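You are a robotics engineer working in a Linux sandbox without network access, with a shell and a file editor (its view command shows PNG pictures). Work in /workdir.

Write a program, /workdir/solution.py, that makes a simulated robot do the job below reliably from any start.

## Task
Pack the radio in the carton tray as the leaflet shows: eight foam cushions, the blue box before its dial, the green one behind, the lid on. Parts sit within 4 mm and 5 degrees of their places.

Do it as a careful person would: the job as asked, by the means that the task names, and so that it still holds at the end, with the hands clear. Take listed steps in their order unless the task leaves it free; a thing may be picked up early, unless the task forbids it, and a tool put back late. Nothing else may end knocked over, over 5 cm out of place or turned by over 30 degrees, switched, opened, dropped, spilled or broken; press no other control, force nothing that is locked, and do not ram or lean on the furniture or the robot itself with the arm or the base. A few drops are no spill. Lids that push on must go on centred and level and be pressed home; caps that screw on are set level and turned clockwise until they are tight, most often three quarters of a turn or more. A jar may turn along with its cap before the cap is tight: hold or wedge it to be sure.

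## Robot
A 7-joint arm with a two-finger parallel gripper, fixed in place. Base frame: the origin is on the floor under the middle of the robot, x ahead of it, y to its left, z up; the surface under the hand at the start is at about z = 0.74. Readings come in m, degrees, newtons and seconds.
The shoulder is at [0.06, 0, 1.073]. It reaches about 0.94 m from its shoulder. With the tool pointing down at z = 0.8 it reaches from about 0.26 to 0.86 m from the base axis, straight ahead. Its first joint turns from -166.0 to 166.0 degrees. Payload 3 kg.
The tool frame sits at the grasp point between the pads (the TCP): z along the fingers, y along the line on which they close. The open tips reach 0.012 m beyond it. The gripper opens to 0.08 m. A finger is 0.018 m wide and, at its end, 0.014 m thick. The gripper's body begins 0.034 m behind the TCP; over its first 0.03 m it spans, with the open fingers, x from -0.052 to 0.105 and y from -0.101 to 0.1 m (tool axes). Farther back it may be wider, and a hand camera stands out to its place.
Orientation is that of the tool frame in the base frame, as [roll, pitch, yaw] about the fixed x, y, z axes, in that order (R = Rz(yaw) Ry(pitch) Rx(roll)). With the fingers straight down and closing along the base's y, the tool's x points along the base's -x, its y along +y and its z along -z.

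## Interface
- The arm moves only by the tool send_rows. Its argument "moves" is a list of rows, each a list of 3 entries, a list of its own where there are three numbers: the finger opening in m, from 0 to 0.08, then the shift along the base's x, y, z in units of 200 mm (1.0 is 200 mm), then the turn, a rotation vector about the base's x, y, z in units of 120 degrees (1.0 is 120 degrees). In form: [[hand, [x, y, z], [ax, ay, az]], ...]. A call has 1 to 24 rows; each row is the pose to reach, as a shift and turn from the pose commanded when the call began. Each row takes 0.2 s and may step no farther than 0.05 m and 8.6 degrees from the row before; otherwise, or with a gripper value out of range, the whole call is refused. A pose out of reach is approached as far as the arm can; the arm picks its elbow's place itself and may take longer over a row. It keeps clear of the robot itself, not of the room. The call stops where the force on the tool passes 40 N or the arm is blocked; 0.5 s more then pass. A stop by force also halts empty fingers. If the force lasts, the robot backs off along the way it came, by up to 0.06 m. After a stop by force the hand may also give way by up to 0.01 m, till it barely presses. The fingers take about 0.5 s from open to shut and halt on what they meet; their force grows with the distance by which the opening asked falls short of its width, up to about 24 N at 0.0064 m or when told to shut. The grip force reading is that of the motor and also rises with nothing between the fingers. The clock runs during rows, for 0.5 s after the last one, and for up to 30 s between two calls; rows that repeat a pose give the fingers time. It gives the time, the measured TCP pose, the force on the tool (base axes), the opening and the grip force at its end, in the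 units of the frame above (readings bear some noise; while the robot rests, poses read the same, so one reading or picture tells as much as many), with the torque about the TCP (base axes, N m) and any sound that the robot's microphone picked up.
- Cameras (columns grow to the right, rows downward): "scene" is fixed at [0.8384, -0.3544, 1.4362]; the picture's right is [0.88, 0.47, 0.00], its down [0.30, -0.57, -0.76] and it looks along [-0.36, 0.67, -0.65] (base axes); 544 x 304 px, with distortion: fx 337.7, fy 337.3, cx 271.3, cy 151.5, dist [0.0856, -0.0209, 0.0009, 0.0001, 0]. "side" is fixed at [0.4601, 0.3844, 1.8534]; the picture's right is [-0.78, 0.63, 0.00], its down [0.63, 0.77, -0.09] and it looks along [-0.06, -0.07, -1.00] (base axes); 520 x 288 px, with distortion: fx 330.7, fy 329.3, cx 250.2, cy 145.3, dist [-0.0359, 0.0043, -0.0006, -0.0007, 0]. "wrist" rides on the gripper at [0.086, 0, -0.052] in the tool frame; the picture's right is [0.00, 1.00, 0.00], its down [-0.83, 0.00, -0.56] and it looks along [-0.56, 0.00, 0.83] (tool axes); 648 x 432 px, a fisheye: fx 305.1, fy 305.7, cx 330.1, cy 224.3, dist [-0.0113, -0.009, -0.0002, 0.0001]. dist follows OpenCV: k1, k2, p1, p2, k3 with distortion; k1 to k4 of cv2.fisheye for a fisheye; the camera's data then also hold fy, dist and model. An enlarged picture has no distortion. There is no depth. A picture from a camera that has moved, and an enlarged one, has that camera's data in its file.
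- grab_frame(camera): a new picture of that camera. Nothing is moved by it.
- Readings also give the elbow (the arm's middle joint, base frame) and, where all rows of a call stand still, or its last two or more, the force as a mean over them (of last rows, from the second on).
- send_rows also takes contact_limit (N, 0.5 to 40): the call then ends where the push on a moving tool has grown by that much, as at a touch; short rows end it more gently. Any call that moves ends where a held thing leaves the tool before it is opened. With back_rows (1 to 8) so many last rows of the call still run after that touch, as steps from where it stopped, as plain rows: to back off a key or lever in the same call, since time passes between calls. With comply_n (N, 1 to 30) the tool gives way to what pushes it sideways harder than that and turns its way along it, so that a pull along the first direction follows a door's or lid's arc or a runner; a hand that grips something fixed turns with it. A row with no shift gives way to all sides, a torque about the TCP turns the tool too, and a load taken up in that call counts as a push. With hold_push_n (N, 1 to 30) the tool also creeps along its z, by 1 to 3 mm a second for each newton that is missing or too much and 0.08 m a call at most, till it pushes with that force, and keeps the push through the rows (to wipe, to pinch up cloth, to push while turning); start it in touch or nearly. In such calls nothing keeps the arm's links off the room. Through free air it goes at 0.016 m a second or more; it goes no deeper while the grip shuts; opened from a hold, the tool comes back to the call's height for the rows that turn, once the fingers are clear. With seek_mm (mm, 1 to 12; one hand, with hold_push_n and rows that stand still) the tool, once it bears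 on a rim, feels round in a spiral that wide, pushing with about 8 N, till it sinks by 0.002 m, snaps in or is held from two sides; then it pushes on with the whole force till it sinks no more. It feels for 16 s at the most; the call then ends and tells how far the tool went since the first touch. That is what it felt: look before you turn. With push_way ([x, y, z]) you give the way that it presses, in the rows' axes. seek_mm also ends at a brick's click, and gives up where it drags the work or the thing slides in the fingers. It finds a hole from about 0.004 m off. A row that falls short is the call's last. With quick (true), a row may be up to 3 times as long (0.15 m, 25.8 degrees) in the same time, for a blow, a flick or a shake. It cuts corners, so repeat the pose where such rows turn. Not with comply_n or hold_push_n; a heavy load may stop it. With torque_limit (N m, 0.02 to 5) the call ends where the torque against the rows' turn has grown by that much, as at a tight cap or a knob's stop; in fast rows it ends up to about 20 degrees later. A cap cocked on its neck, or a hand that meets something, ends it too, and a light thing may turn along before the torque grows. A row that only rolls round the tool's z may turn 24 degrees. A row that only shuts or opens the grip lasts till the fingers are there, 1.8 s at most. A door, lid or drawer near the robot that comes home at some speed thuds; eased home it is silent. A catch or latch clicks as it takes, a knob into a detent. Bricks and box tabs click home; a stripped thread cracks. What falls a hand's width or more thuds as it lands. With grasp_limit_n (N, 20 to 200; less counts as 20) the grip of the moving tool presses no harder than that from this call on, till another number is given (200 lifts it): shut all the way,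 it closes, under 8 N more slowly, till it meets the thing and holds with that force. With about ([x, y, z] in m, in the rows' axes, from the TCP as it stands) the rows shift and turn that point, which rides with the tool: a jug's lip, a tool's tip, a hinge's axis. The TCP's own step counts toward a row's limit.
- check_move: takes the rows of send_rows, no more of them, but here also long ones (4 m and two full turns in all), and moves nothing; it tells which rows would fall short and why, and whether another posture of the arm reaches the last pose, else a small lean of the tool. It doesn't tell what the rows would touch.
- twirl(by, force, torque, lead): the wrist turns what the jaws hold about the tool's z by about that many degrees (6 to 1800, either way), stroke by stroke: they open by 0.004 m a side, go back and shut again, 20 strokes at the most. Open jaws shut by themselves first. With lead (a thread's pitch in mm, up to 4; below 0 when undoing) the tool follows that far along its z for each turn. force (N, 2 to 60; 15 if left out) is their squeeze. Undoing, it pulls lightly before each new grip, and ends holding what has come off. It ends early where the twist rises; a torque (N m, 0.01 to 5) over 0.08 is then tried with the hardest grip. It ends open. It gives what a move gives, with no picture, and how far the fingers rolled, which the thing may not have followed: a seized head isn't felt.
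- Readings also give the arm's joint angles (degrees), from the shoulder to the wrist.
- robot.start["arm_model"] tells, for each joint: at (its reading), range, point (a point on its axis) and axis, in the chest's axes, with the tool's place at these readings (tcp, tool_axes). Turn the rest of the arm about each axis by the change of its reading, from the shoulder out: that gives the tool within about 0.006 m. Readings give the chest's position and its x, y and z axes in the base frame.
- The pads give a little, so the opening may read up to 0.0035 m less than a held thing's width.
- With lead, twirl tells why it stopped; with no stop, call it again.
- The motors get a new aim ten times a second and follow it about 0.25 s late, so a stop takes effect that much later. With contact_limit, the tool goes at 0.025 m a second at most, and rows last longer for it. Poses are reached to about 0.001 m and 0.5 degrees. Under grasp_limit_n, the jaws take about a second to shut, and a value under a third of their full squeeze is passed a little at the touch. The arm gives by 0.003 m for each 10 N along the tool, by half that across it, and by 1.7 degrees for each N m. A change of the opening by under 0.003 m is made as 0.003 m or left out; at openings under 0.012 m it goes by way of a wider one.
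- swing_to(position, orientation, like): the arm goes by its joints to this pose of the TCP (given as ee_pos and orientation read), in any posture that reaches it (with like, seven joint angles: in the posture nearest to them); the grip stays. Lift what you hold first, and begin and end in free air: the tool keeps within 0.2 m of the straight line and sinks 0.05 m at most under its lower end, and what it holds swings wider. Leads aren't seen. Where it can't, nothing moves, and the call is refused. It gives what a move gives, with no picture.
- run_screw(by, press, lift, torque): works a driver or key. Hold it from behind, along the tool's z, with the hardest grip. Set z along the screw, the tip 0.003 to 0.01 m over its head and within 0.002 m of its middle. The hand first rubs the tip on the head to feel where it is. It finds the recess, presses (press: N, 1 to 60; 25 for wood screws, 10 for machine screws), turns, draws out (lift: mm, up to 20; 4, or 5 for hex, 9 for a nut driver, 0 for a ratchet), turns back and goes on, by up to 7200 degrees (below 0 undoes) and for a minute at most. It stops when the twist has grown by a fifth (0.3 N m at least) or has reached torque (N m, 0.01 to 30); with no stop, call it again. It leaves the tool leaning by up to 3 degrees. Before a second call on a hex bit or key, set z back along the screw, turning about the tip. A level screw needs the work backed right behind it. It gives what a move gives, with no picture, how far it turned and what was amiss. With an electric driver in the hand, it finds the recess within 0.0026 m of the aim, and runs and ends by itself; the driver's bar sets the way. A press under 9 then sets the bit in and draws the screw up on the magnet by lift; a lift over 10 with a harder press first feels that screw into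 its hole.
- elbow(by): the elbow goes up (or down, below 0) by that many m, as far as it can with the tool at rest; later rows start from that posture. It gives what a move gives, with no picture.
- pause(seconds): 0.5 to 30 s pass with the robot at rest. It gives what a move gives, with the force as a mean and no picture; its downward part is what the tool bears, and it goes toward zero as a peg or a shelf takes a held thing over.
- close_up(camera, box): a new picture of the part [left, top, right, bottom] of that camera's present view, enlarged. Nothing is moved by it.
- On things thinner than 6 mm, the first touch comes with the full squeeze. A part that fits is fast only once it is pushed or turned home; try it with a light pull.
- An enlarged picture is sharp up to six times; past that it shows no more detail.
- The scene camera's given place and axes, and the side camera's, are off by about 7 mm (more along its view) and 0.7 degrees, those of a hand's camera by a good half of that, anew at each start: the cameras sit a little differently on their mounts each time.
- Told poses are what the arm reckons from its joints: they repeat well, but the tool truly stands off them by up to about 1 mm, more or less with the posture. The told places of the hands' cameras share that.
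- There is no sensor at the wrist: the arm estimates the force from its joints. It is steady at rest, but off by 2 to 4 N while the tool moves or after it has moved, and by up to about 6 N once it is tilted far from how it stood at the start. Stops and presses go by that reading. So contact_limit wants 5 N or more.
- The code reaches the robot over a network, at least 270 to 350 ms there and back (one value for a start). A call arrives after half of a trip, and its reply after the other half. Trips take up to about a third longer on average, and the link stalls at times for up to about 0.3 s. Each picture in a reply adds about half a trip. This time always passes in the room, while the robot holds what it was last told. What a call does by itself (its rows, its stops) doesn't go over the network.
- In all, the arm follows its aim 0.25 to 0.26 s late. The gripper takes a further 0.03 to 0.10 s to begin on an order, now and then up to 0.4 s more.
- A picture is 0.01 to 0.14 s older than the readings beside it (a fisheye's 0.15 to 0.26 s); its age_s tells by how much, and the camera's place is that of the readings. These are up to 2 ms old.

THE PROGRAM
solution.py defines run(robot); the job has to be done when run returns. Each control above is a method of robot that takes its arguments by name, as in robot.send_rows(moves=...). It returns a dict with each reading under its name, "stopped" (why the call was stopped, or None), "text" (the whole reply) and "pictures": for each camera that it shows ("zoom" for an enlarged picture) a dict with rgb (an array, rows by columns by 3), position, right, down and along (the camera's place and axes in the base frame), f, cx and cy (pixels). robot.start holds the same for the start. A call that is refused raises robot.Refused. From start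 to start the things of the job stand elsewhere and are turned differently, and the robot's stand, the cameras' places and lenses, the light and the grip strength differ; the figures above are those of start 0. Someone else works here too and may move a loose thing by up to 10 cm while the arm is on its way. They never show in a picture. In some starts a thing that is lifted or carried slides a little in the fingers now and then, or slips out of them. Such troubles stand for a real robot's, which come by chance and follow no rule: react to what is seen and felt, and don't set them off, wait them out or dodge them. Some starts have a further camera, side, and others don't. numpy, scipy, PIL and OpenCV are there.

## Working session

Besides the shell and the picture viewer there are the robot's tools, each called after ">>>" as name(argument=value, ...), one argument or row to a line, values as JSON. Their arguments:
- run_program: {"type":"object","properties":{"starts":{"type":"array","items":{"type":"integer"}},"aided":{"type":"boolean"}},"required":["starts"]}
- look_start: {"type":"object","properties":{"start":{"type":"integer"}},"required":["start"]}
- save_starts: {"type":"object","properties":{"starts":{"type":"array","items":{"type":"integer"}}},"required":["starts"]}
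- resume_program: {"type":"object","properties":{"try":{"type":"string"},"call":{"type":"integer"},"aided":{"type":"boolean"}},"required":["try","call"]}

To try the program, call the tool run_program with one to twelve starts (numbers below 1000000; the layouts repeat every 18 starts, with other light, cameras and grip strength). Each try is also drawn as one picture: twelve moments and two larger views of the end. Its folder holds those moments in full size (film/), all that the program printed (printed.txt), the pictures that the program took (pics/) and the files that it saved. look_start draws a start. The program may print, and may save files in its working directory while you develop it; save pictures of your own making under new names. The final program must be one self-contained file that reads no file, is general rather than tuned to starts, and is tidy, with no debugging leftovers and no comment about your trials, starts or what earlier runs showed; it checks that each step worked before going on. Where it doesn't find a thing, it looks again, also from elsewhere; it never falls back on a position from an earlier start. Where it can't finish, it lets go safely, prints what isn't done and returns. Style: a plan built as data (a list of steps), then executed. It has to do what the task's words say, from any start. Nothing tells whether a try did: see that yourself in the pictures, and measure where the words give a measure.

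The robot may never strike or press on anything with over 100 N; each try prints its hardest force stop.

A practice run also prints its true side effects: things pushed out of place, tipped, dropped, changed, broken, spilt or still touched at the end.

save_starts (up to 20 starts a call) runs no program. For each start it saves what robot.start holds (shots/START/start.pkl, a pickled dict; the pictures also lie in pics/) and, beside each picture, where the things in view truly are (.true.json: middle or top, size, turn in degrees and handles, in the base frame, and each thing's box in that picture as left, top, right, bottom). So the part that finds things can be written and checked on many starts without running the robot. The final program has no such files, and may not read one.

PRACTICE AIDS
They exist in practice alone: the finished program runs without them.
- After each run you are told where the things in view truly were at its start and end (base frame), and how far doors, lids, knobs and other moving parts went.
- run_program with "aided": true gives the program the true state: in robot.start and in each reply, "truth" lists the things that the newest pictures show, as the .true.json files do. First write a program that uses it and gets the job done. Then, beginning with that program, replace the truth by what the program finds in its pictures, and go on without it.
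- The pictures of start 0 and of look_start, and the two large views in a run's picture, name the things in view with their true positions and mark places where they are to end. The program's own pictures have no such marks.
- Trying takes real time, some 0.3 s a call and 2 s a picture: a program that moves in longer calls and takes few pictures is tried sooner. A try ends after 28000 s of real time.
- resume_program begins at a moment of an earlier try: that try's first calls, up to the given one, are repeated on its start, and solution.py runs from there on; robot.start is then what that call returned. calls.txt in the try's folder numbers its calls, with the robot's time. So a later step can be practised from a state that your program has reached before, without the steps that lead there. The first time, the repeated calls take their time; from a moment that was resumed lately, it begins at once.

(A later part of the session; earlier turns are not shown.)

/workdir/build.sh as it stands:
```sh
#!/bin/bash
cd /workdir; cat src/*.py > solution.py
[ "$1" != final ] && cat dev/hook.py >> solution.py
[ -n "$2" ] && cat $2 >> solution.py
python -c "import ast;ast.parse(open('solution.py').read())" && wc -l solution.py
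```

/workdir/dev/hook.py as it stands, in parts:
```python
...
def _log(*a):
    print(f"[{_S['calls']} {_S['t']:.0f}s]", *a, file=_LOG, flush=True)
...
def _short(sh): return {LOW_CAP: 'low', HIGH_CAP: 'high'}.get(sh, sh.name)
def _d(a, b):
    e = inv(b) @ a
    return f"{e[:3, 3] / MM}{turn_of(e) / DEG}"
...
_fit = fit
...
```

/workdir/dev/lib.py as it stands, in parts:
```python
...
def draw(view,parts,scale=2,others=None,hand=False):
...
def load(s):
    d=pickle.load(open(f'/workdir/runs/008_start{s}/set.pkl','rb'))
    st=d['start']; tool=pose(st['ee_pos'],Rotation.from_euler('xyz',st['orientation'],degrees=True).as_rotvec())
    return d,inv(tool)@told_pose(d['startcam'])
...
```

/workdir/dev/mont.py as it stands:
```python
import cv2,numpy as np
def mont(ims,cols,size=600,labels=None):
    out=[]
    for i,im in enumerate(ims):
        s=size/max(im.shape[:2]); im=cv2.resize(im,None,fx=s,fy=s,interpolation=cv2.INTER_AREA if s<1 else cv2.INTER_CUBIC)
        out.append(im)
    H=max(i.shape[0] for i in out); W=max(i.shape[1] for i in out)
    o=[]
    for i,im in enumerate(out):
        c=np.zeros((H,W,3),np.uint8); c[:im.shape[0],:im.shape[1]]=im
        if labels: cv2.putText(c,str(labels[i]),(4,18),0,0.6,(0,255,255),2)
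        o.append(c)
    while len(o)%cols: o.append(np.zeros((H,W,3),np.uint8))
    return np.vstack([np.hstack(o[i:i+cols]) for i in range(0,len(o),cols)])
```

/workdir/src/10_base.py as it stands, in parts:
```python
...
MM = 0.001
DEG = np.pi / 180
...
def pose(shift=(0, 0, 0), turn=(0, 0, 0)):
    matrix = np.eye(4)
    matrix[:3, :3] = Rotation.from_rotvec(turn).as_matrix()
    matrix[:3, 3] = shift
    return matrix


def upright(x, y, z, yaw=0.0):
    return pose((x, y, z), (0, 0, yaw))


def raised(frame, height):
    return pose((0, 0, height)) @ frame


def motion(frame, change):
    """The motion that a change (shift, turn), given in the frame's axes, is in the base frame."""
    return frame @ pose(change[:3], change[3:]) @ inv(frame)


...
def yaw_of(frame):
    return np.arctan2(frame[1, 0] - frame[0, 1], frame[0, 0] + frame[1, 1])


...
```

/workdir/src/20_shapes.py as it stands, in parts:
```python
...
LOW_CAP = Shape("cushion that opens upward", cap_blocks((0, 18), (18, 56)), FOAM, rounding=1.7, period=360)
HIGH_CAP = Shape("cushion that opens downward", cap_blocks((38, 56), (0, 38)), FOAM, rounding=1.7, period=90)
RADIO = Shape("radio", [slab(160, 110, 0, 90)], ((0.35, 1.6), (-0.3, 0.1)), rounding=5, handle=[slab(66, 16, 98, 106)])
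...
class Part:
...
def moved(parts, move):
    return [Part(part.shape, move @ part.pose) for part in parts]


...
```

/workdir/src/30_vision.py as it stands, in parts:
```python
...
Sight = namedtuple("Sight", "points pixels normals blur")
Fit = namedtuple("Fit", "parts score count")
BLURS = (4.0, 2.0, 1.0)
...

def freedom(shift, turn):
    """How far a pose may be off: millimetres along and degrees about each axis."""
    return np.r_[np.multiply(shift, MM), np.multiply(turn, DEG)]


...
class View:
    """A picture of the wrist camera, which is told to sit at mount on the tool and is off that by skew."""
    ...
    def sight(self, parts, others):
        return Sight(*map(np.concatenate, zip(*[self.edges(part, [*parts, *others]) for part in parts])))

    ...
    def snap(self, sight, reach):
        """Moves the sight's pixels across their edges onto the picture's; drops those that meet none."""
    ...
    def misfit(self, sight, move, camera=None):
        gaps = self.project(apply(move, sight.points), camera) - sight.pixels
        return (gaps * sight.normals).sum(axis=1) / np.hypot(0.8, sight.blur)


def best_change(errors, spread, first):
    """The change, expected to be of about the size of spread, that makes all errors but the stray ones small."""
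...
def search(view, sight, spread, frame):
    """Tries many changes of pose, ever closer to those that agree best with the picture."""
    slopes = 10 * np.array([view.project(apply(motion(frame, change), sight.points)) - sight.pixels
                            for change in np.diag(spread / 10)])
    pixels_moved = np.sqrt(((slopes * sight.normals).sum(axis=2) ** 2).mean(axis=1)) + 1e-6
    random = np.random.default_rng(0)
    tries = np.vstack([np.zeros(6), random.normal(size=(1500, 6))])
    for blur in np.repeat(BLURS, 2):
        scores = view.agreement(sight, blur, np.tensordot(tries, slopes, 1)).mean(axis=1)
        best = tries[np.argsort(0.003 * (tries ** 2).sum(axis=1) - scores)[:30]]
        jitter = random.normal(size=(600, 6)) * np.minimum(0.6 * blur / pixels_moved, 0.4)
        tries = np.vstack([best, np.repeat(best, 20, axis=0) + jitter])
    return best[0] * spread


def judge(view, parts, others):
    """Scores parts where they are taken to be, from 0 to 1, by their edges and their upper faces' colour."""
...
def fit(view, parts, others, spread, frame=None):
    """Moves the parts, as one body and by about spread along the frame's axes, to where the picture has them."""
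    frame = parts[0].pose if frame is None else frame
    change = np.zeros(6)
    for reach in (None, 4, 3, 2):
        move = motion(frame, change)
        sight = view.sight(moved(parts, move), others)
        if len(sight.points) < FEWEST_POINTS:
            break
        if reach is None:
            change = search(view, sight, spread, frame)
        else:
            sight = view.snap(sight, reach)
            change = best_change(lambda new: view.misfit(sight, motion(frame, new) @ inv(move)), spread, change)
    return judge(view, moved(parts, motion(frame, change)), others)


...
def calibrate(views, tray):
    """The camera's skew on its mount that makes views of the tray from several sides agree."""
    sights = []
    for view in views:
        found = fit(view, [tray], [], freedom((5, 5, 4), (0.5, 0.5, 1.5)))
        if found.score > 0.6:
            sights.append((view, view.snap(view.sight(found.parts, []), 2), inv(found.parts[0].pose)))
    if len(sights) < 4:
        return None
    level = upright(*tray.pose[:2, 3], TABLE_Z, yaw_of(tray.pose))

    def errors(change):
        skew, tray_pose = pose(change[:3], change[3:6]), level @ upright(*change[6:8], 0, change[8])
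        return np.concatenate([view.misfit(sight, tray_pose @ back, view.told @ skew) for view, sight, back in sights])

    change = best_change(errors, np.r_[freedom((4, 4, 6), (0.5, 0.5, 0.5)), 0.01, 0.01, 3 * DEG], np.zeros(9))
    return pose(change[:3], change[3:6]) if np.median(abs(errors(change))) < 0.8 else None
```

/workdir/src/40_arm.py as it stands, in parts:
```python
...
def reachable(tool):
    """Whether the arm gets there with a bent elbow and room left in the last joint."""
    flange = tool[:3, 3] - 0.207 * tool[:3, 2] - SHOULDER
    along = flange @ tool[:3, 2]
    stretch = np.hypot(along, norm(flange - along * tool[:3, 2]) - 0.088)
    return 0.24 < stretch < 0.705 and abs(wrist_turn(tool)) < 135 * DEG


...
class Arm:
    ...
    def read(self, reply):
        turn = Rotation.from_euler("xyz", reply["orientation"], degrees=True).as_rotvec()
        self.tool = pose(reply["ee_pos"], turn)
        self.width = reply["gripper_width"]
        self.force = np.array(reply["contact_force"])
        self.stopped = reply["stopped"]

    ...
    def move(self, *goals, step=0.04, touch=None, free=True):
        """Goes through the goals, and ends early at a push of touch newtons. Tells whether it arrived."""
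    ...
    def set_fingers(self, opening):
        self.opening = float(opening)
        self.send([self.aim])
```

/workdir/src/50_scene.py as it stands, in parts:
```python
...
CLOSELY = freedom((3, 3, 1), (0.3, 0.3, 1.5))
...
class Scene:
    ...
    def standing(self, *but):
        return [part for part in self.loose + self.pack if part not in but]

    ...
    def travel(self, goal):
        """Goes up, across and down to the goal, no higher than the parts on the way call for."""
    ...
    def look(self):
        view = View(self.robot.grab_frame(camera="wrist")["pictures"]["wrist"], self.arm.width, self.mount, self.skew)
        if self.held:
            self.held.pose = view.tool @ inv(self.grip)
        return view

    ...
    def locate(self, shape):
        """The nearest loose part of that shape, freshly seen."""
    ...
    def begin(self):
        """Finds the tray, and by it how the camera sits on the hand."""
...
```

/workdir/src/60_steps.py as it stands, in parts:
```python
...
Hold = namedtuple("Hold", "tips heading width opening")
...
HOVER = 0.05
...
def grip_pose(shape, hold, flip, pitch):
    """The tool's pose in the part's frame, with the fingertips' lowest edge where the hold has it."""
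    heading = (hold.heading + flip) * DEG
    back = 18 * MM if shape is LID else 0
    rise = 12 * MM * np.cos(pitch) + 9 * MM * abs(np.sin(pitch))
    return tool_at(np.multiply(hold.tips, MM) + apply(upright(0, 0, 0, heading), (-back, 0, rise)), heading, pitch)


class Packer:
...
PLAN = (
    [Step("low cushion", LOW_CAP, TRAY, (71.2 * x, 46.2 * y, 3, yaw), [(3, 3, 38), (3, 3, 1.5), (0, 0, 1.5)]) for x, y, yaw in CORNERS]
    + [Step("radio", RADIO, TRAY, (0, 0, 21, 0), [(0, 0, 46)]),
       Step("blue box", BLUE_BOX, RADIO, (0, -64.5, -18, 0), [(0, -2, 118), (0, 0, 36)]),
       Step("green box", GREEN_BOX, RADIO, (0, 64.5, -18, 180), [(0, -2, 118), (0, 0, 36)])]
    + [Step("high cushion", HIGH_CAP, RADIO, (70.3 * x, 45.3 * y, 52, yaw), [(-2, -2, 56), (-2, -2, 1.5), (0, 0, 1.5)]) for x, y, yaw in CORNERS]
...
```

View /workdir/runs/010_start0/film.png

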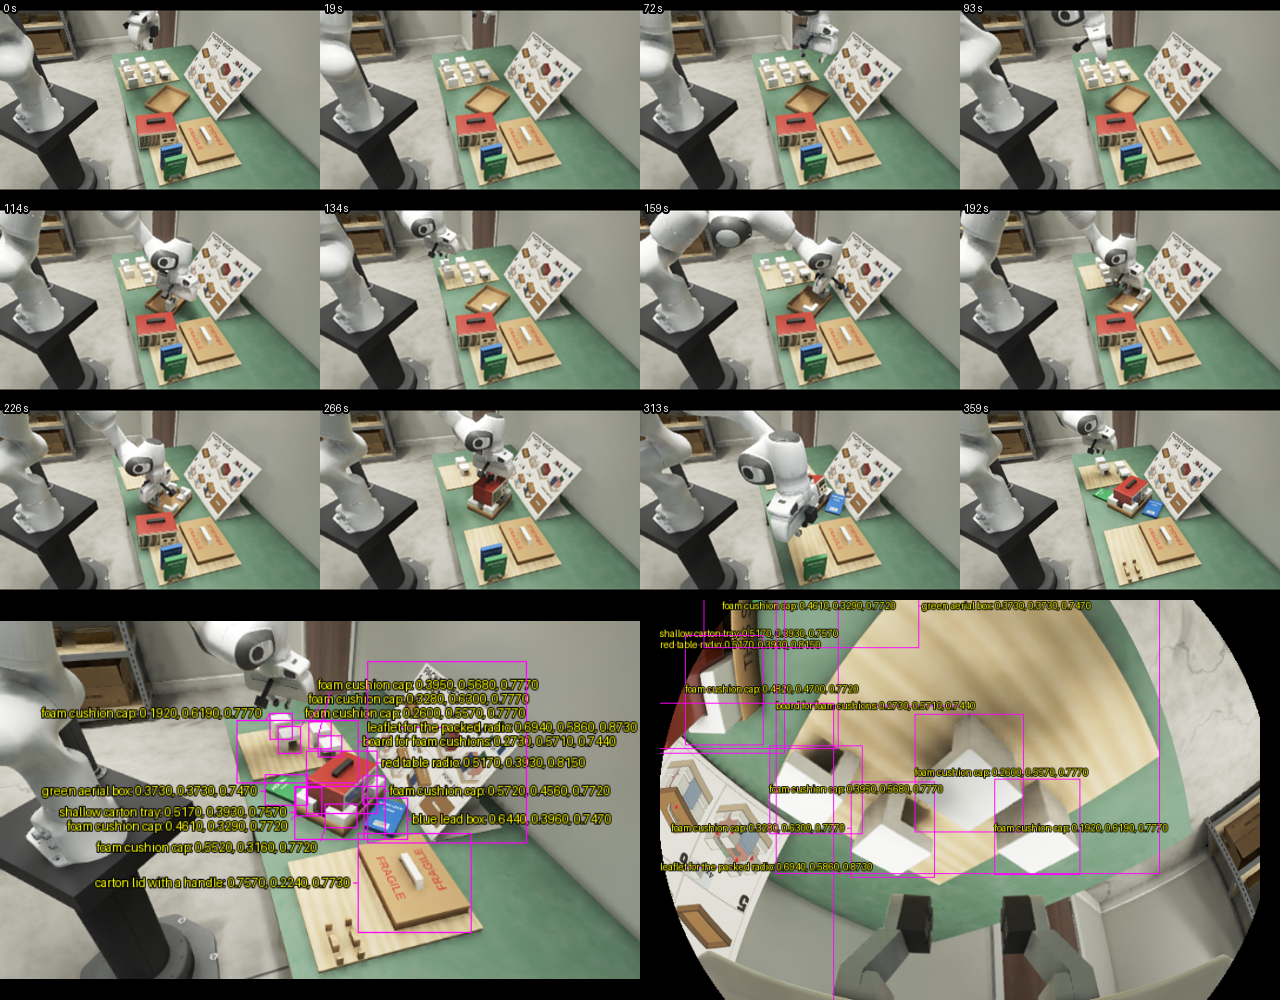

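```bash
cd /workdir && cat >> dev/lib.py <<'E'
SH={s.name:s for s in list(globals().values()) if isinstance(s,Shape)}
def views(run):
    run=glob.glob(f'/workdir/runs/{run}*')[0] if not run.startswith('/') else run
    return {r['n']:r for r in pickle.load(open(run+'/views.pkl','rb'))}
def mkview(r): return View(dict(r['pic'],rgb=cv2.imdecode(r['png'],1)),r['opening'],r['mount'],r['skew'])
def P(l): return [Part(SH[n],p.copy()) for n,p in l]
E
cat > dev/show.py <<'E'
from lib import *
# show.py run [cols] n[:fitindex|:b (before)|:r raw] ...
R=views(sys.argv[1]); ims=[]; A=sys.argv[2:]
for a in A:
    n,_,m=a.partition(':'); r=R[int(n)]; v=mkview(r); parts=[]; oth=[]
    if m!='r':
        for f in r['fits']:
            ps=P(f['parts'] if m=='b' else f['found'])
            parts=[q for q in parts if all(norm(q.middle-p.middle)>0.012 or q.shape is not p.shape for p in ps)]+ps
            oth=P(f['others'])
        oth=[q for q in oth if all(norm(q.middle-p.middle)>0.03 or q.shape is not p.shape for p in parts)]
    ims.append(draw(v,parts,1,parts+oth))
cv2.imwrite('v/a.png',mont(ims,min(3,len(ims)),648,A))
E
python dev/show.py 010 15 16:b 17 18:b 21 34:b 49 54:b 55
```

```text
(no output)
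```

View /workdir/v/a.png

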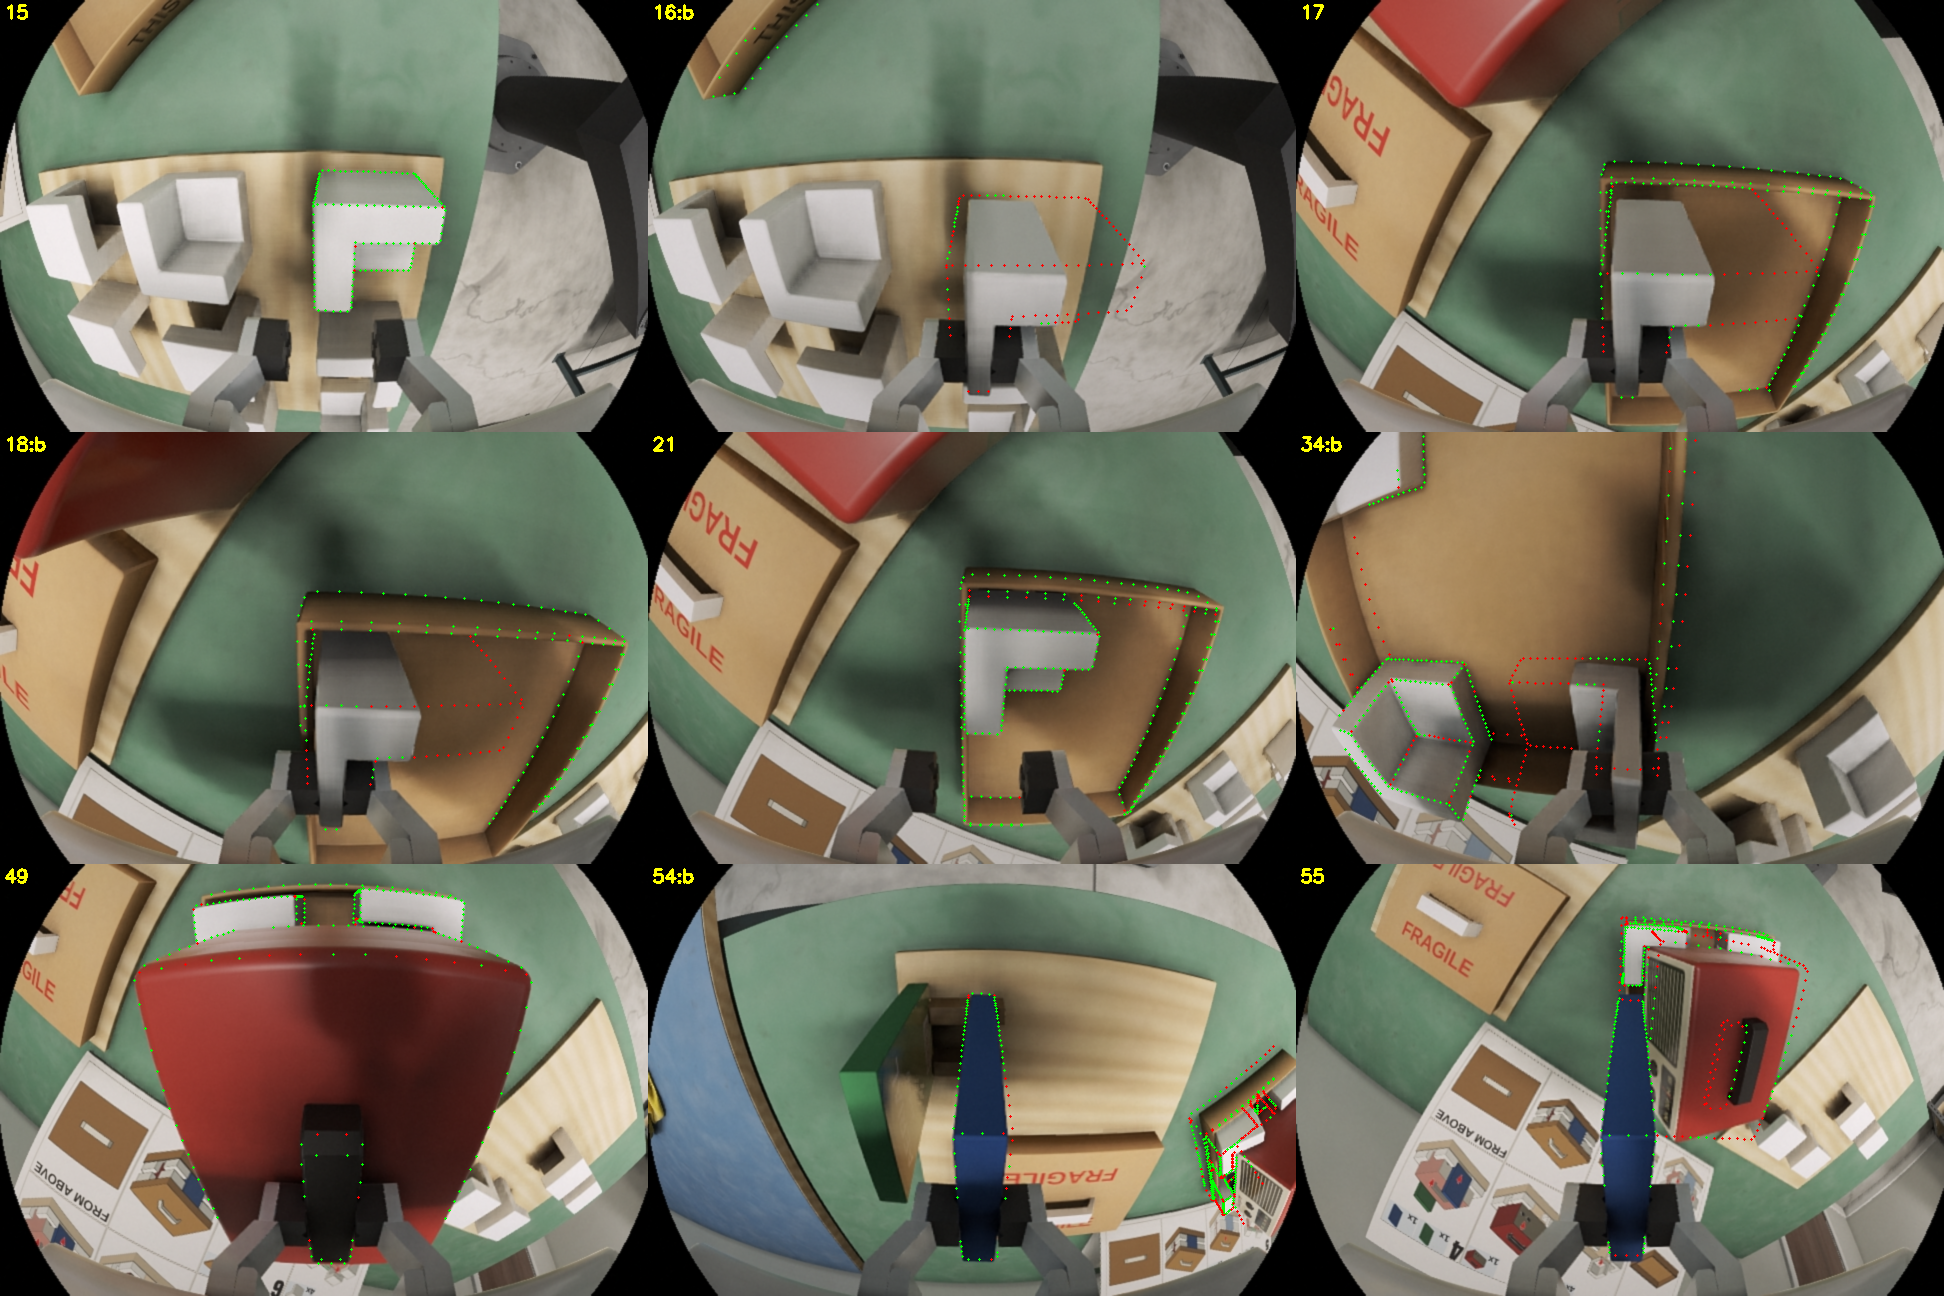

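```bash
cd /workdir && cat > dev/t5.py <<'E'
from lib import *
R=views('010')
for n,r in R.items():
    F=[f for f in r['fits'] if f['who']=='see_held']
    if not F or not any(f['who']=='pick' for f in R[n-1]['fits']): continue
    f=F[0]; v=mkview(r); p=P(f['parts'])[0]; row=[]
    W={LOW_CAP:18,RADIO:16}.get(p.shape,15); s0=r['opening']/MM/W
    for s in s0+np.array([-.06,-.03,0,.03,.06,.1]):
        q=Part(p.shape,v.tool@np.diag([1,s,1,1])@inv(v.tool)@p.pose)
        g=fit(v,[q],P(f['others']),freedom((1,1.5,1),(1,1,1)),v.tool)
        m=inv(v.tool)@g.parts[0].pose@inv(q.pose)@v.tool
        sg=v.snap(v.sight(g.parts,[]),2)
        row.append(f"{s:.2f}:{g.score:.2f},{np.mean(abs(v.misfit(sg,np.eye(4)))):.2f} {(m[:3,3]/MM).round(1)}")
    print(n,p.shape.name[-6:],round(r['opening']/MM,1),' | '.join(row))
E
python dev/t5.py
```

```text
16 upward 8.3 0.40:0.57,0.60 [-0.5 -0.1 -3.3] | 0.43:0.61,0.36 [-0.7  0.2 -2.5] | 0.46:0.76,0.58 [ 0.2 -0.5 -3.8] | 0.49:0.72,0.38 [-2.8 -0.4 -0.9] | 0.52:0.57,0.45 [-2.5 -0.7 -1. ] | 0.56:0.51,0.41 [-0.9  0.6 -2.9]
24 upward 8.3 0.40:0.53,0.46 [-1.3 -0.4 -2.1] | 0.43:0.59,0.63 [-1.2 -0.  -2.2] | 0.46:0.79,0.51 [ 1.1  0.1 -4.5] | 0.49:0.74,0.55 [-1.8 -0.  -1.3] | 0.52:0.62,0.65 [-3.7 -0.3  2.2] | 0.56:0.50,0.39 [-1.1  0.8 -2.1]
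32 upward 8.5 0.41:0.55,0.64 [-0.2 -0.  -3.1] | 0.44:0.67,0.74 [ 0.  -0.2 -3.6] | 0.47:0.72,0.48 [-0.8 -0.2 -2.7] | 0.50:0.69,0.57 [-2.9 -0.1  0.8] | 0.53:0.57,0.80 [-2.3 -0.2  1.2] | 0.57:0.35,0.48 [-2.  -0.4 -0.2]
40 upward 8.3 0.40:0.61,0.68 [ 0.4 -0.  -3.7] | 0.43:0.75,0.56 [ 0.5 -0.1 -3.7] | 0.46:0.83,0.46 [ 0.1 -0.1 -3.5] | 0.49:0.78,0.34 [-1.1 -0.   0.4] | 0.52:0.71,0.52 [-3.  -0.   3.6] | 0.56:0.38,0.34 [-0.9  0.8  0.9]
48 radio 15.9 0.93:0.71,0.44 [ 0.2  0.  -5.1] | 0.96:0.75,0.36 [-0.  -0.1 -3. ] | 0.99:0.80,0.34 [-0.3 -0.2 -0.9] | 1.02:0.80,0.32 [-0.6 -0.2  1.2] | 1.05:0.78,0.36 [-0.9 -0.1  3.4] | 1.09:0.74,0.45 [-1.3 -0.   6.2]
54 ue box 13.3 0.83:0.79,0.59 [ 3.5 -0.7 -3.6] | 0.86:0.83,0.45 [ 2.4 -0.6 -2.7] | 0.89:0.90,0.41 [ 1.  -0.6 -1.7] | 0.92:0.93,0.22 [ 0.  -0.6 -0.8] | 0.95:0.93,0.31 [-1.1 -0.6  0.1] | 0.99:0.88,0.46 [-2.4 -0.8  1.1]
61 en box 13.6 0.85:0.81,0.62 [ 3.  -0.2 -3.5] | 0.88:0.86,0.44 [ 1.7 -0.2 -2.5] | 0.91:0.92,0.26 [ 0.7 -0.2 -1.6] | 0.94:0.91,0.39 [-0.4 -0.2 -0.7] | 0.97:0.87,0.37 [-1.6 -0.3  0.2] | 1.01:0.85,0.46 [-2.7 -0.5  1. ]
```

```bash
cd /workdir && cat runs/010_start0/log.txt | cut -c1-150 | tail -22 | head -12; python dev/show.py 010 16:r 40:r 68:r; python - <<'E'
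import cv2
im=cv2.imread('/workdir/v/a.png'); 
a=cv2.resize(im[170:432,230:470],None,fx=3,fy=3,interpolation=cv2.INTER_CUBIC); b=cv2.resize(im[170:432,648+200:648+440],None,fx=3,fy=3,interpolation=cv2.INTER_CUBIC)
cv2.imwrite('/workdir/v/a.png',cv2.hconcat([a,b]))
E
```

```text
[169 324s]   v61 see_pack trayx7 0.48/258 moved [7.  4.1 0.5][ 0.6  0.3 -0.7] vs [ 2.1 -5.9 -3.3] yaw 1.5 tilt 2.2/0
[171 331s]   v62 see_held green boxx1 0.83/76 moved [-2.   0.  -2.3][-0.1  1.5  0.3] vs [ 1.   3.9 -5.4] yaw 0.5 tilt 1.7/2
[171 331s]   v62 see_pack trayx7 0.32/363 moved [8.6 3.6 0.3][-0.5 -0.7 -5.3] vs [ 2.3 -4.6 -3.5] yaw -3.1 tilt 1.9/0
[173 336s] send_rows STOP stopped in row 3: the force on the tool changed by as much as was asked; the commanded pose now lies on the row's line, as f
[174 336s]   v63 see_held green boxx1 0.86/76 moved [-3.   0.5 -1.3][0.2 1.6 0.1] vs [ 1.2  3.  -6.5] yaw 0.5 tilt 1.5/0
[174 336s]   v63 see_pack trayx7 0.14/333 moved [7.3 3.5 0.7][ 0.2 -0.7 -1.4] vs [ 1.5 -5.9 -3.1] yaw 0.8 tilt 1.4/0
[176 340s] send_rows STOP stopped in row 1: the force on the tool changed by as much as was asked; the commanded pose now lies on the row's line, as f
[177 340s]   v64 see_held green boxx1 0.89/61 moved [ 1.4 -1.6 10.9][-0.9  0.3 -0. ] vs [ 1.5  6.8 -6.1] yaw 0.2 tilt 1.1/1
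[177 340s]   v64 see_pack trayx7 0.32/397 moved [ 7.   4.8 -1.8][-0.1 -0.2 -2.4] vs [-0.8 -6.  -5.6] yaw -0.2 tilt 2.0/0
[178 342s] fingers 27 -> 27.4 F [-0.2  0.5  0.9]
[180 344s]   v65 see_pack trayx8 0.21/443 moved [ 8.8  1.6 -1.8][-0.1  0.  -2.9] vs [ 2.5 -4.5 -5.6] yaw -0.7 tilt 2.2/0
[180 344s]   v65 place green boxx1 0.00/89 moved [3.3 4.5 0.5][-0.8  0.   0.8] vs [ 78.6  10.8 154.2] yaw -2.0 tilt 1.9/90
```

View /workdir/v/a.png

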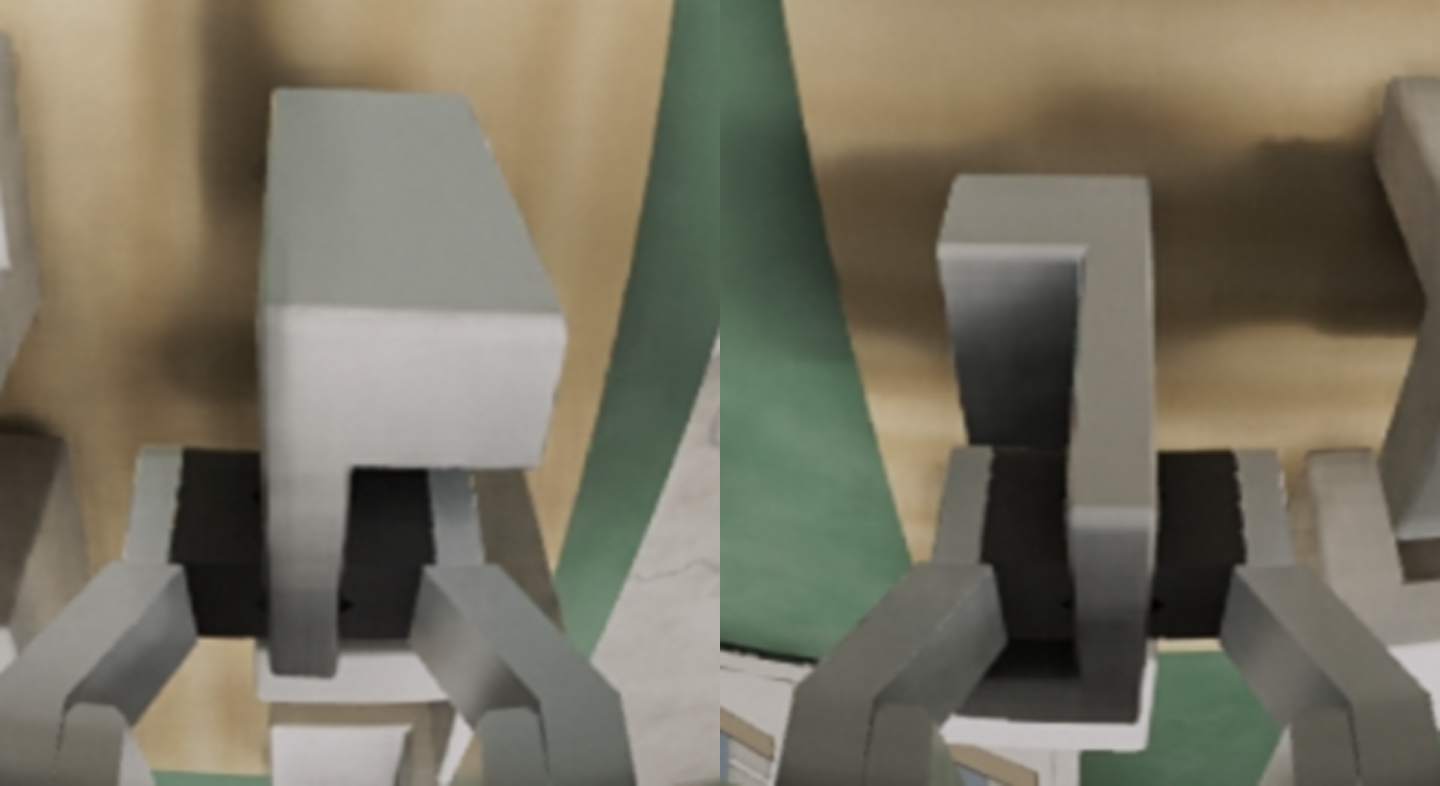

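```bash
cd /workdir && cat > dev/t5.py <<'E'
from lib import *
R=views('010')
for n,r in R.items():
    F=[f for f in r['fits'] if f['who']=='see_held']
    if not F or not any(f['who']=='pick' for f in R[n-1]['fits']): continue
    f=F[0]; v=mkview(r); p=P(f['parts'])[0]; row=[]
    W={LOW_CAP:18,RADIO:16}.get(p.shape,15); s0=(r['opening']/MM+0.3)/W
    for name,sp in (('rigid+sy',np.r_[freedom((4,1,4),(1,3,1)),1e-6,0.03,1e-6]),('pinned+sxyz',np.r_[freedom((.7,1,.5),(1,.5,1)),.05,0.03,.05])):
        M=lambda c: v.tool@pose(c[:3],c[3:6])@np.diag([1+c[6],s0*(1+c[7]),1+c[8],1])@inv(v.tool)
        c=np.zeros(9)
        for reach in (10,8,6,4,3,2):
            m=M(c); sg=v.snap(v.sight(moved([p],m),P(f['others'])),reach)
            c=best_change(lambda x:v.misfit(sg,M(x)@inv(m)),sp,c)
        row.append(f"{name} {judge(v,moved([p],M(c)),[]).score:.2f} mis {np.mean(abs(v.misfit(sg,M(c)@inv(m)))):.2f} {(c[:3]/MM).round(1)} {(c[3:6]/DEG).round(1)} {c[6:].round(3)*100}")
    print(n,p.shape.name[-6:],round(r['opening']/MM,1),' | '.join(row))
E
python dev/t5.py
```

```text
16 upward 8.3 rigid+sy 0.71 mis 0.37 [-3.  -0.2 -0.7] [0.7 1.9 0.2] [-0.   2.8  0. ] | pinned+sxyz 0.70 mis 0.42 [-1.4 -0.3 -1.3] [0.6 0.8 0.3] [-5.5  3.6  3.1]
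24 upward 8.3 rigid+sy 0.80 mis 0.42 [-0.8  0.1 -2.3] [ 0.  -0.9 -0.8] [-0.   0.6 -0. ] | pinned+sxyz 0.80 mis 0.42 [-1.8  0.  -1.7] [ 0.2 -0.4 -0.7] [ 1.6  1.3 -0.8]
32 upward 8.5 rigid+sy 0.70 mis 0.45 [-2.2 -0.1 -1.1] [-0.4  1.  -0.6] [-0.  -0.8 -0. ] | pinned+sxyz 0.67 mis 0.47 [-0.6 -0.  -0.3] [-0.4  0.1 -0.7] [-4.7 -1.  -2.6]
40 upward 8.3 rigid+sy 0.81 mis 0.34 [-1.2 -0.  -0.4] [-0.4  0.2 -0.1] [-0.   1.7 -0. ] | pinned+sxyz 0.78 mis 0.33 [0. 0. 0.] [-0.4 -0.1 -0.2] [ 0.1  0.7 -3.9]
48 radio 15.9 rigid+sy 0.80 mis 0.32 [-0.5 -0.2  1. ] [-0.2  0.2 -0.3] [-0.   0.7 -0. ] | pinned+sxyz 0.81 mis 0.34 [ 0.  -0.2  0. ] [-0.2  0.2 -0.3] [-0.7 -0.1  2.4]
54 ue box 13.3 rigid+sy 0.93 mis 0.22 [ 0.2 -0.6 -1. ] [-0.7 -0.1 -0. ] [ 0.   0.5 -0. ] | pinned+sxyz 0.93 mis 0.21 [-0.5 -0.6 -0.5] [-0.7 -0.  -0. ] [1.  1.2 0. ]
61 en box 13.6 rigid+sy 0.91 mis 0.24 [ 0.5 -0.2 -1.5] [-0.8  0.8 -0.2] [-0.  -1.3 -0. ] | pinned+sxyz 0.91 mis 0.23 [-0.6 -0.2 -0.7] [-0.8  0.4 -0.2] [0.6 0.7 3.8]
```

```bash
cd /workdir && cat > dev/t6.py <<'E'
from lib import *
R=views('010'); ims=[]
for n in (16,24,32,40):
    r=R[n]; f=[f for f in r['fits'] if f['who']=='see_held'][0]; v=mkview(r); p=P(f['parts'])[0]
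    s0=(r['opening']/MM+0.3)/18
    q=Part(p.shape,v.tool@np.diag([1,s0,1,1])@inv(v.tool)@p.pose)
    ims.append(draw(v,[q],3)[450:1296,650:1350])
cv2.imwrite('v/a.png',mont(ims,4,580))
E
python dev/t6.py
```

```text
(no output)
```

View /workdir/v/a.png

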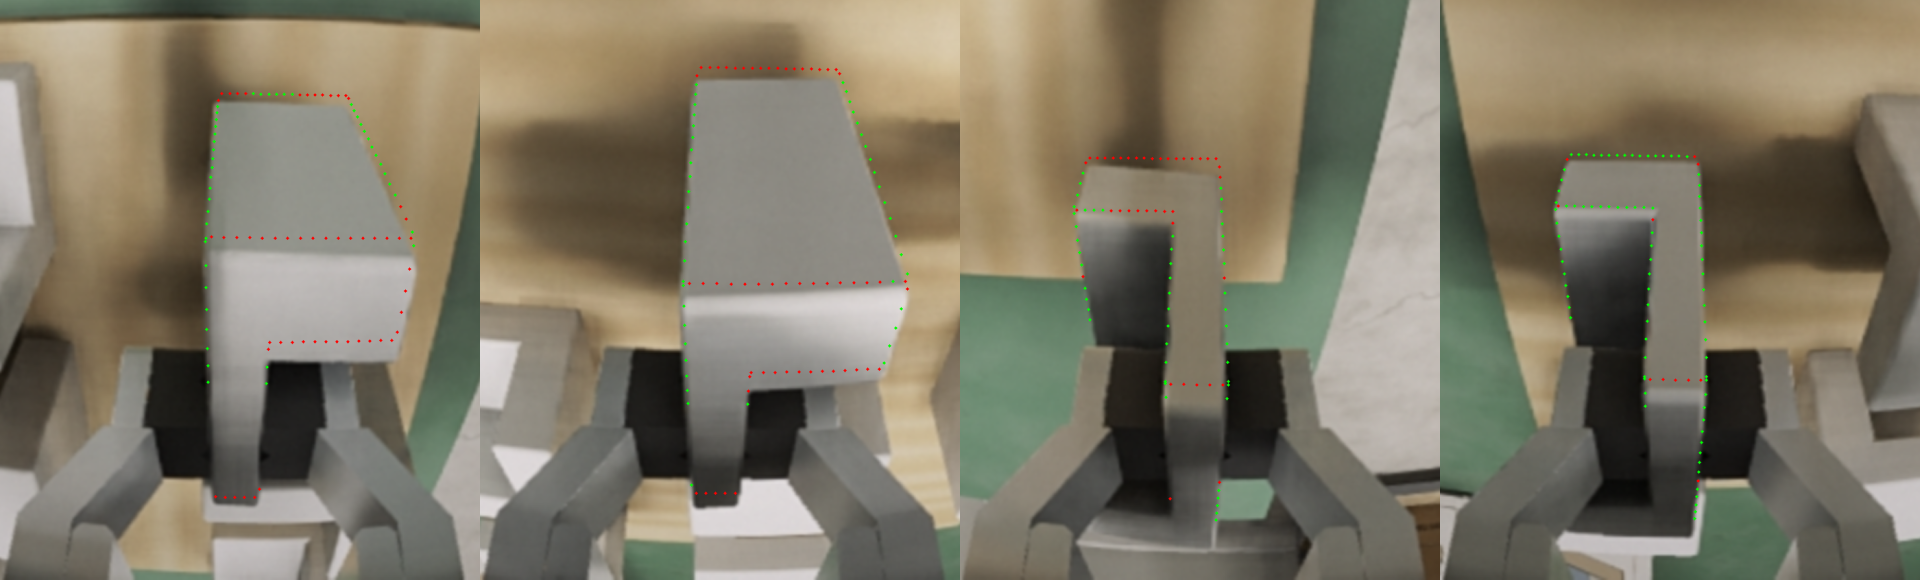

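```bash
cd /workdir && python - <<'E'
s=open('src/10_base.py').read()
s=s.replace('''    """The motion that a change (shift, turn), given in the frame's axes, is in the base frame."""
    return frame @ pose(change[:3], change[3:]) @ inv(frame)
''','''    """What a change along the frame's axes (shift, turn and a stretch along y) does in the base frame."""
    return frame @ pose(change[:3], change[3:6]) @ np.diag([1, 1 + change[6], 1, 1]) @ inv(frame)
''')
open('src/10_base.py','w').write(s)
s=open('src/30_vision.py').read()
s=s.replace('''def freedom(shift, turn):
    """How far a pose may be off: millimetres along and degrees about each axis."""
    return np.r_[np.multiply(shift, MM), np.multiply(turn, DEG)]
''','''def freedom(shift, turn, stretch=1e-5):
    """How far a pose may be off: millimetres along and degrees about each axis, and a share of its width."""
    return np.r_[np.multiply(shift, MM), np.multiply(turn, DEG), stretch]
''')
s=s.replace('Fit = namedtuple("Fit", "parts score count")','Fit = namedtuple("Fit", "parts score count change", defaults=[None])')
s=s.replace("tries = np.vstack([np.zeros(6), random.normal(size=(1500, 6))])","tries = np.vstack([0 * spread, random.normal(size=(1500, len(spread)))])").replace("random.normal(size=(600, 6))","random.normal(size=(600, len(spread)))")
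s=s.replace("    change = np.zeros(6)\n","    change = 0 * spread\n").replace("    return judge(view, moved(parts, motion(frame, change)), others)\n","    return judge(view, moved(parts, motion(frame, change)), others)._replace(change=change)\n")
s=s.replace("np.r_[freedom((4, 4, 6), (0.5, 0.5, 0.5)), 0.01, 0.01, 3 * DEG]","np.r_[freedom((4, 4, 6), (0.5, 0.5, 0.5))[:6], 0.01, 0.01, 3 * DEG]")
open('src/30_vision.py','w').write(s)
E
cat > dev/x1.py <<'E'
def _run(robot):
    pk = Packer(robot, PLAN); sc = pk.scene; arm = pk.arm
    sc.begin()
    W = Hold((10, -19, 38), 0, 18, 30); A = Hold((-19, 0, 38), 0, 56, 68); H = Hold((4, 0, 41), 0, 56, 68)
    for shape, hold, ask in ((LOW_CAP, W, 15), (LOW_CAP, W, 13), (LOW_CAP, W, 0), (LOW_CAP, A, 52), (LOW_CAP, A, 0), (HIGH_CAP, H, 53), (HIGH_CAP, H, 50), (HIGH_CAP, H, 0)):
        part = sc.locate(shape)
        grip = [g for g in (grip_pose(shape, hold, f, 0) for f in (0, 180)) if reachable(part.pose @ g)][0]
        arm.opening = hold.opening * MM
        sc.travel(raised(part.pose @ grip, HOVER))
        part.pose = fit(sc.look(), [part], sc.standing(part), CLOSELY).parts[0].pose
        g = upright(*part.pose[:3, 3], yaw_of(part.pose)) @ grip
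        arm.move(raised(g, 0.02)); arm.move(g, touch=8)
        v = sc.look(); f = fit(v, [part], sc.standing(part), CLOSELY); part.pose = f.parts[0].pose
        G = inv(part.pose) @ v.tool; T0 = v.tool
        arm.set_fingers(ask * MM)
        for what in ('lift', 'swing', 'down'):
            if what == 'lift': arm.move(raised(g, 0.03), step=0.015, free=False)
            if what == 'swing': arm.move(raised(g, 0.12), pose((0.1, -0.1, 0.12)) @ g @ pose(turn=(0, 0, 0.5)), raised(g, 0.12), raised(g, 0.03), free=False)
            if what == 'down': arm.move(raised(g, 0.001), step=0.015, free=False)
            r = robot.pause(seconds=0.5); v = sc.look(); s0 = (r['gripper_width'] / MM + 0.3) / hold.width
            q = Part(shape, v.tool @ np.diag([1, s0, 1, 1]) @ inv(G))
            f = _fit(v, [q], sc.standing(part), freedom((3, 1, 3), (2, 3, 2), 0.03), v.tool)
            _log('X', _short(shape), hold.width, ask, what, r['gripper_width'], r['gripper_force'], f'{f.score:.2f}', f.change[:3] / MM, f.change[3:6] / DEG, round(f.change[6] * 100, 1))
        G2 = G @ inv(pose(f.change[:3], f.change[3:6])); pred = v.tool @ inv(G2)
        arm.set_fingers(hold.opening * MM)
        v = sc.look(); f = _fit(v, [part], sc.standing(part), CLOSELY)
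        _log('X released vs before', _d(inv(T0) @ f.parts[0].pose @ inv(part.pose) @ T0, np.eye(4)), 'vs predicted', _d(inv(T0) @ f.parts[0].pose @ inv(pred) @ T0, np.eye(4)))
        arm.move(raised(g, 0.06))
E
./build.sh dev dev/x1.py
```

```text
923 solution.py
```

>>> run_program(
  starts=[0],
  aided=true,
)

```text
start 0: the program ran to its end; ended at 372 s after 201 calls; force stops 1, the hardest at 40 N; side effects: none; picture: runs/011_start0/film.png
truly, at the start (base frame, m): shallow carton tray middle [0.51, 0.381, 0.757], turned 83.0 degrees; foam cushion cap middle [0.125, 0.545, 0.777], turned -43.0 degrees; foam cushion cap middle [0.192, 0.483, 0.777], turned 47.0 degrees; foam cushion cap middle [0.26, 0.421, 0.777], turned 137.0 degrees; foam cushion cap middle [0.328, 0.494, 0.777], turned -133.0 degrees; foam cushion cap middle [0.26, 0.556, 0.777], turned 179.0 degrees; foam cushion cap middle [0.193, 0.619, 0.777], turned -87.0 degrees; foam cushion cap middle [0.328, 0.63, 0.777], turned 5.0 degrees; foam cushion cap middle [0.396, 0.567, 0.777], turned 91.0 degrees; red table radio middle [0.565, 0.143, 0.802], turned 37.0 degrees; blue lead box middle [0.682, 0.042, 0.811], turned 44.0 degrees; green aerial box middle [0.712, 0.01, 0.811], turned 44.0 degrees; carton lid with a handle middle [0.757, 0.224, 0.773], turned -46.0 degrees; board for foam cushions middle [0.274, 0.571, 0.744], turned -43.0 degrees; leaflet for the packed radio middle [0.694, 0.586, 0.873], turned -46.0 degrees
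truly, at the end (base frame, m): shallow carton tray middle [0.51, 0.381, 0.757], turned 83.0 degrees; foam cushion cap middle [0.125, 0.545, 0.777], turned -43.0 degrees; foam cushion cap middle [0.197, 0.482, 0.777], turned 48.0 degrees; foam cushion cap middle [0.286, 0.451, 0.785], turned 150.0 degrees; foam cushion cap middle [0.33, 0.499, 0.777], turned -137.0 degrees; foam cushion cap middle [0.261, 0.56, 0.777], turned 99.0 degrees; foam cushion cap middle [0.193, 0.619, 0.777], turned -87.0 degrees; foam cushion cap middle [0.328, 0.63, 0.777], turned 5.0 degrees; foam cushion cap middle [0.396, 0.568, 0.777], turned 92.0 degrees; red table radio middle [0.565, 0.143, 0.802], turned 37.0 degrees; blue lead box middle [0.682, 0.042, 0.811], turned 44.0 degrees; green aerial box middle [0.712, 0.01, 0.811], turned 44.0 degrees; carton lid with a handle middle [0.757, 0.224, 0.773], turned -46.0 degrees; board for foam cushions middle [0.274, 0.571, 0.744], turned -43.0 degrees; leaflet for the packed radio middle [0.694, 0.586, 0.873], turned -46.0 degrees
```

```bash
cd /workdir && grep -E " X |END|STOP" runs/011_start0/log.txt | cut -c1-170
```

```text
[39 110s] X low 18 15 lift 0.0156 1.6 0.75 [ 0.1 -1.1  0.1] [0.2 1.3 0.2] -0.4
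[42 116s] X low 18 15 swing 0.0154 1.8 0.73 [ 0.  -1.1  0.8] [ 0.2  1.  -0. ] 2.8
[45 120s] X low 18 15 down 0.0163 3.4 0.74 [ 0.2 -1.2  0.9] [0.  0.5 0.1] -0.6
[47 122s] X released vs before [ 0.9 -1.5  0.5][-0.1  0.1 -0.3] vs predicted [ 0.2 -0.1  0.5][-0.1 -0.3 -0.3]
[57 138s] send_rows STOP stopped in row 3: the held thing left the tool; the commanded pose is now the measured one [267.6 442.1 826.7] F [0.9, 1.1, 0.0] w 0.0092 []
[59 140s] X low 18 13 lift 0.0129 0.1 0.15 [-3.7 -0.9  1.4] [ 0.9 -2.5  2.3] -3.3
[62 146s] X low 18 13 swing 0.0129 0.0 0.17 [ 0.2 -0.5  5. ] [ 1.6 -2.3  2.7] -0.0
[63 148s] send_rows STOP stopped in row 3: the force on the tool passed its limit at 40 N (the readings are from after the stop); the commanded pose is now the measured o
[65 150s] X low 18 13 down 0.0131 0.1 0.24 [-3.   1.2  1.3] [ 2.4  3.1 -0.2] -2.5
[67 151s] X released vs before [10.6  2.7 -1.3][-0.1 -0.1 -0.2] vs predicted [13.5  3.6 14.7][-2.5 -3.2  0.1]
[83 179s] X low 18 0 lift 0.0083 24.0 0.80 [ 0.8 -0.4 -1.6] [ 0.4 -1.9 -0.7] -0.1
[86 186s] X low 18 0 swing 0.0083 23.8 0.77 [ 0.9 -0.4 -1.7] [ 0.4 -2.1 -0.8] -0.6
[89 189s] X low 18 0 down 0.0083 24.0 0.78 [ 1.7 -0.5 -2.2] [ 0.6 -2.  -0.5] -2.1
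[91 191s] X released vs before [-0.7 -2.6  0.5][0.  0.1 0.2] vs predicted [-2.4 -2.   4. ][-0.8  2.1  0.7]
[100 206s] send_rows STOP stopped in row 1: the held thing left the tool; the commanded pose is now the measured one [182.8 467.2 798.4] F [0.1, 1.7, 0.2] w 0.0506 []
[103 210s] X low 56 52 lift 0.0506 1.0 0.83 [-0.9 -1.   0.5] [-0.1  1.   0.3] -0.6
[106 216s] X low 56 52 swing 0.0506 0.5 0.85 [-1.6 -1.1  0.7] [-0.2  1.6  0.3] -0.1
[109 220s] X low 56 52 down 0.0506 1.0 0.84 [-2.1 -1.   0.9] [0.  1.7 0.3] 0.6
[111 222s] X released vs before [-0.7 -1.4  0.4][-0.1 -0.1  0.1] vs predicted [ 1.8 -0.6  0.5][-0.2 -1.8 -0.3]
[123 240s] X low 56 0 lift 0.0269 21.8 0.85 [-4.3 -0.8  1.9] [-0.4  2.7 -0.2] 1.6
[126 247s] X low 56 0 swing 0.0269 22.0 0.85 [-4.3 -0.8  1.9] [-0.4  2.7 -0.2] 1.6
[129 250s] X low 56 0 down 0.0269 21.5 0.84 [-4.3 -0.7  1.9] [-0.2  2.4  0. ] 1.5
[131 252s] X released vs before [-2.7 -0.9  0.8][-0.1  0.6 -0.3] vs predicted [ 1.1 -0.4 -0.1][-0.  -1.7 -0.2]
[149 293s] send_rows STOP stopped in row 1: the held thing left the tool; the commanded pose is now the measured one [263.2 554.2 802.1] F [-0.9, 0.4, 0.6] w 0.0628 []
[152 296s] X high 56 53 lift 0.0543 2.8 0.75 [-0.5 -0.9  1.1] [ 0.2  0.6 -0.2] -0.3
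[155 303s] X high 56 53 swing 0.0531 0.6 0.74 [-0.2 -0.9  3.7] [ 0.6  0.6 -0.2] -0.6
[158 306s] X high 56 53 down 0.0543 2.9 0.70 [-0.4 -0.9  1.1] [ 0.1  0.3 -0. ] -1.0
[160 308s] X released vs before [-0.6 -1.3 -0.2][-0.   0.2  0. ] vs predicted [ 0. -0. -0.][ 0.   0.  -0.1]
[169 324s] send_rows STOP stopped in row 1: the held thing left the tool; the commanded pose is now the measured one [264.5 555.1 802.1] F [-0.9, 1.7, 4.5] w 0.0495 []
[172 327s] X high 56 50 lift 0.0501 3.6 0.75 [-0.3 -1.3  1.3] [ 0.1  0.5 -0.3] -0.7
[175 333s] X high 56 50 swing 0.049 1.0 0.76 [-0.7 -1.2  2.8] [ 0.5  0.5 -0.3] -0.5
[178 337s] X high 56 50 down 0.0495 1.5 0.69 [-0.6 -1.3  0.4] [-0.2  0.5 -0.3] -1.0
[180 338s] X released vs before [-0.9 -1.4  0.1][-0.  -0.  -0.4] vs predicted [-0.4 -0.1  0.4][ 0.1 -0.4 -0.1]
[192 357s] X high 56 0 lift 0.0269 21.9 0.72 [ 0.4 -0.7  0.6] [-0.1  1.  -0.2] -1.9
[195 364s] X high 56 0 swing 0.0269 22.0 0.70 [-0.5 -0.7  1.4] [-0.1  0.2 -0.1] -0.3
[198 368s] X high 56 0 down 0.0269 21.8 0.62 [-0.4 -0.8  1.3] [-0.2  0.1  0.1] 0.0
[200 369s] X released vs before [-0.7 -0.8  0.8][-0.  -0.1  0. ] vs predicted [-0.6 -0.3  0.5][ 0.2 -0.4 -0.1]
[201 372s] END real 371 cpu 49
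```

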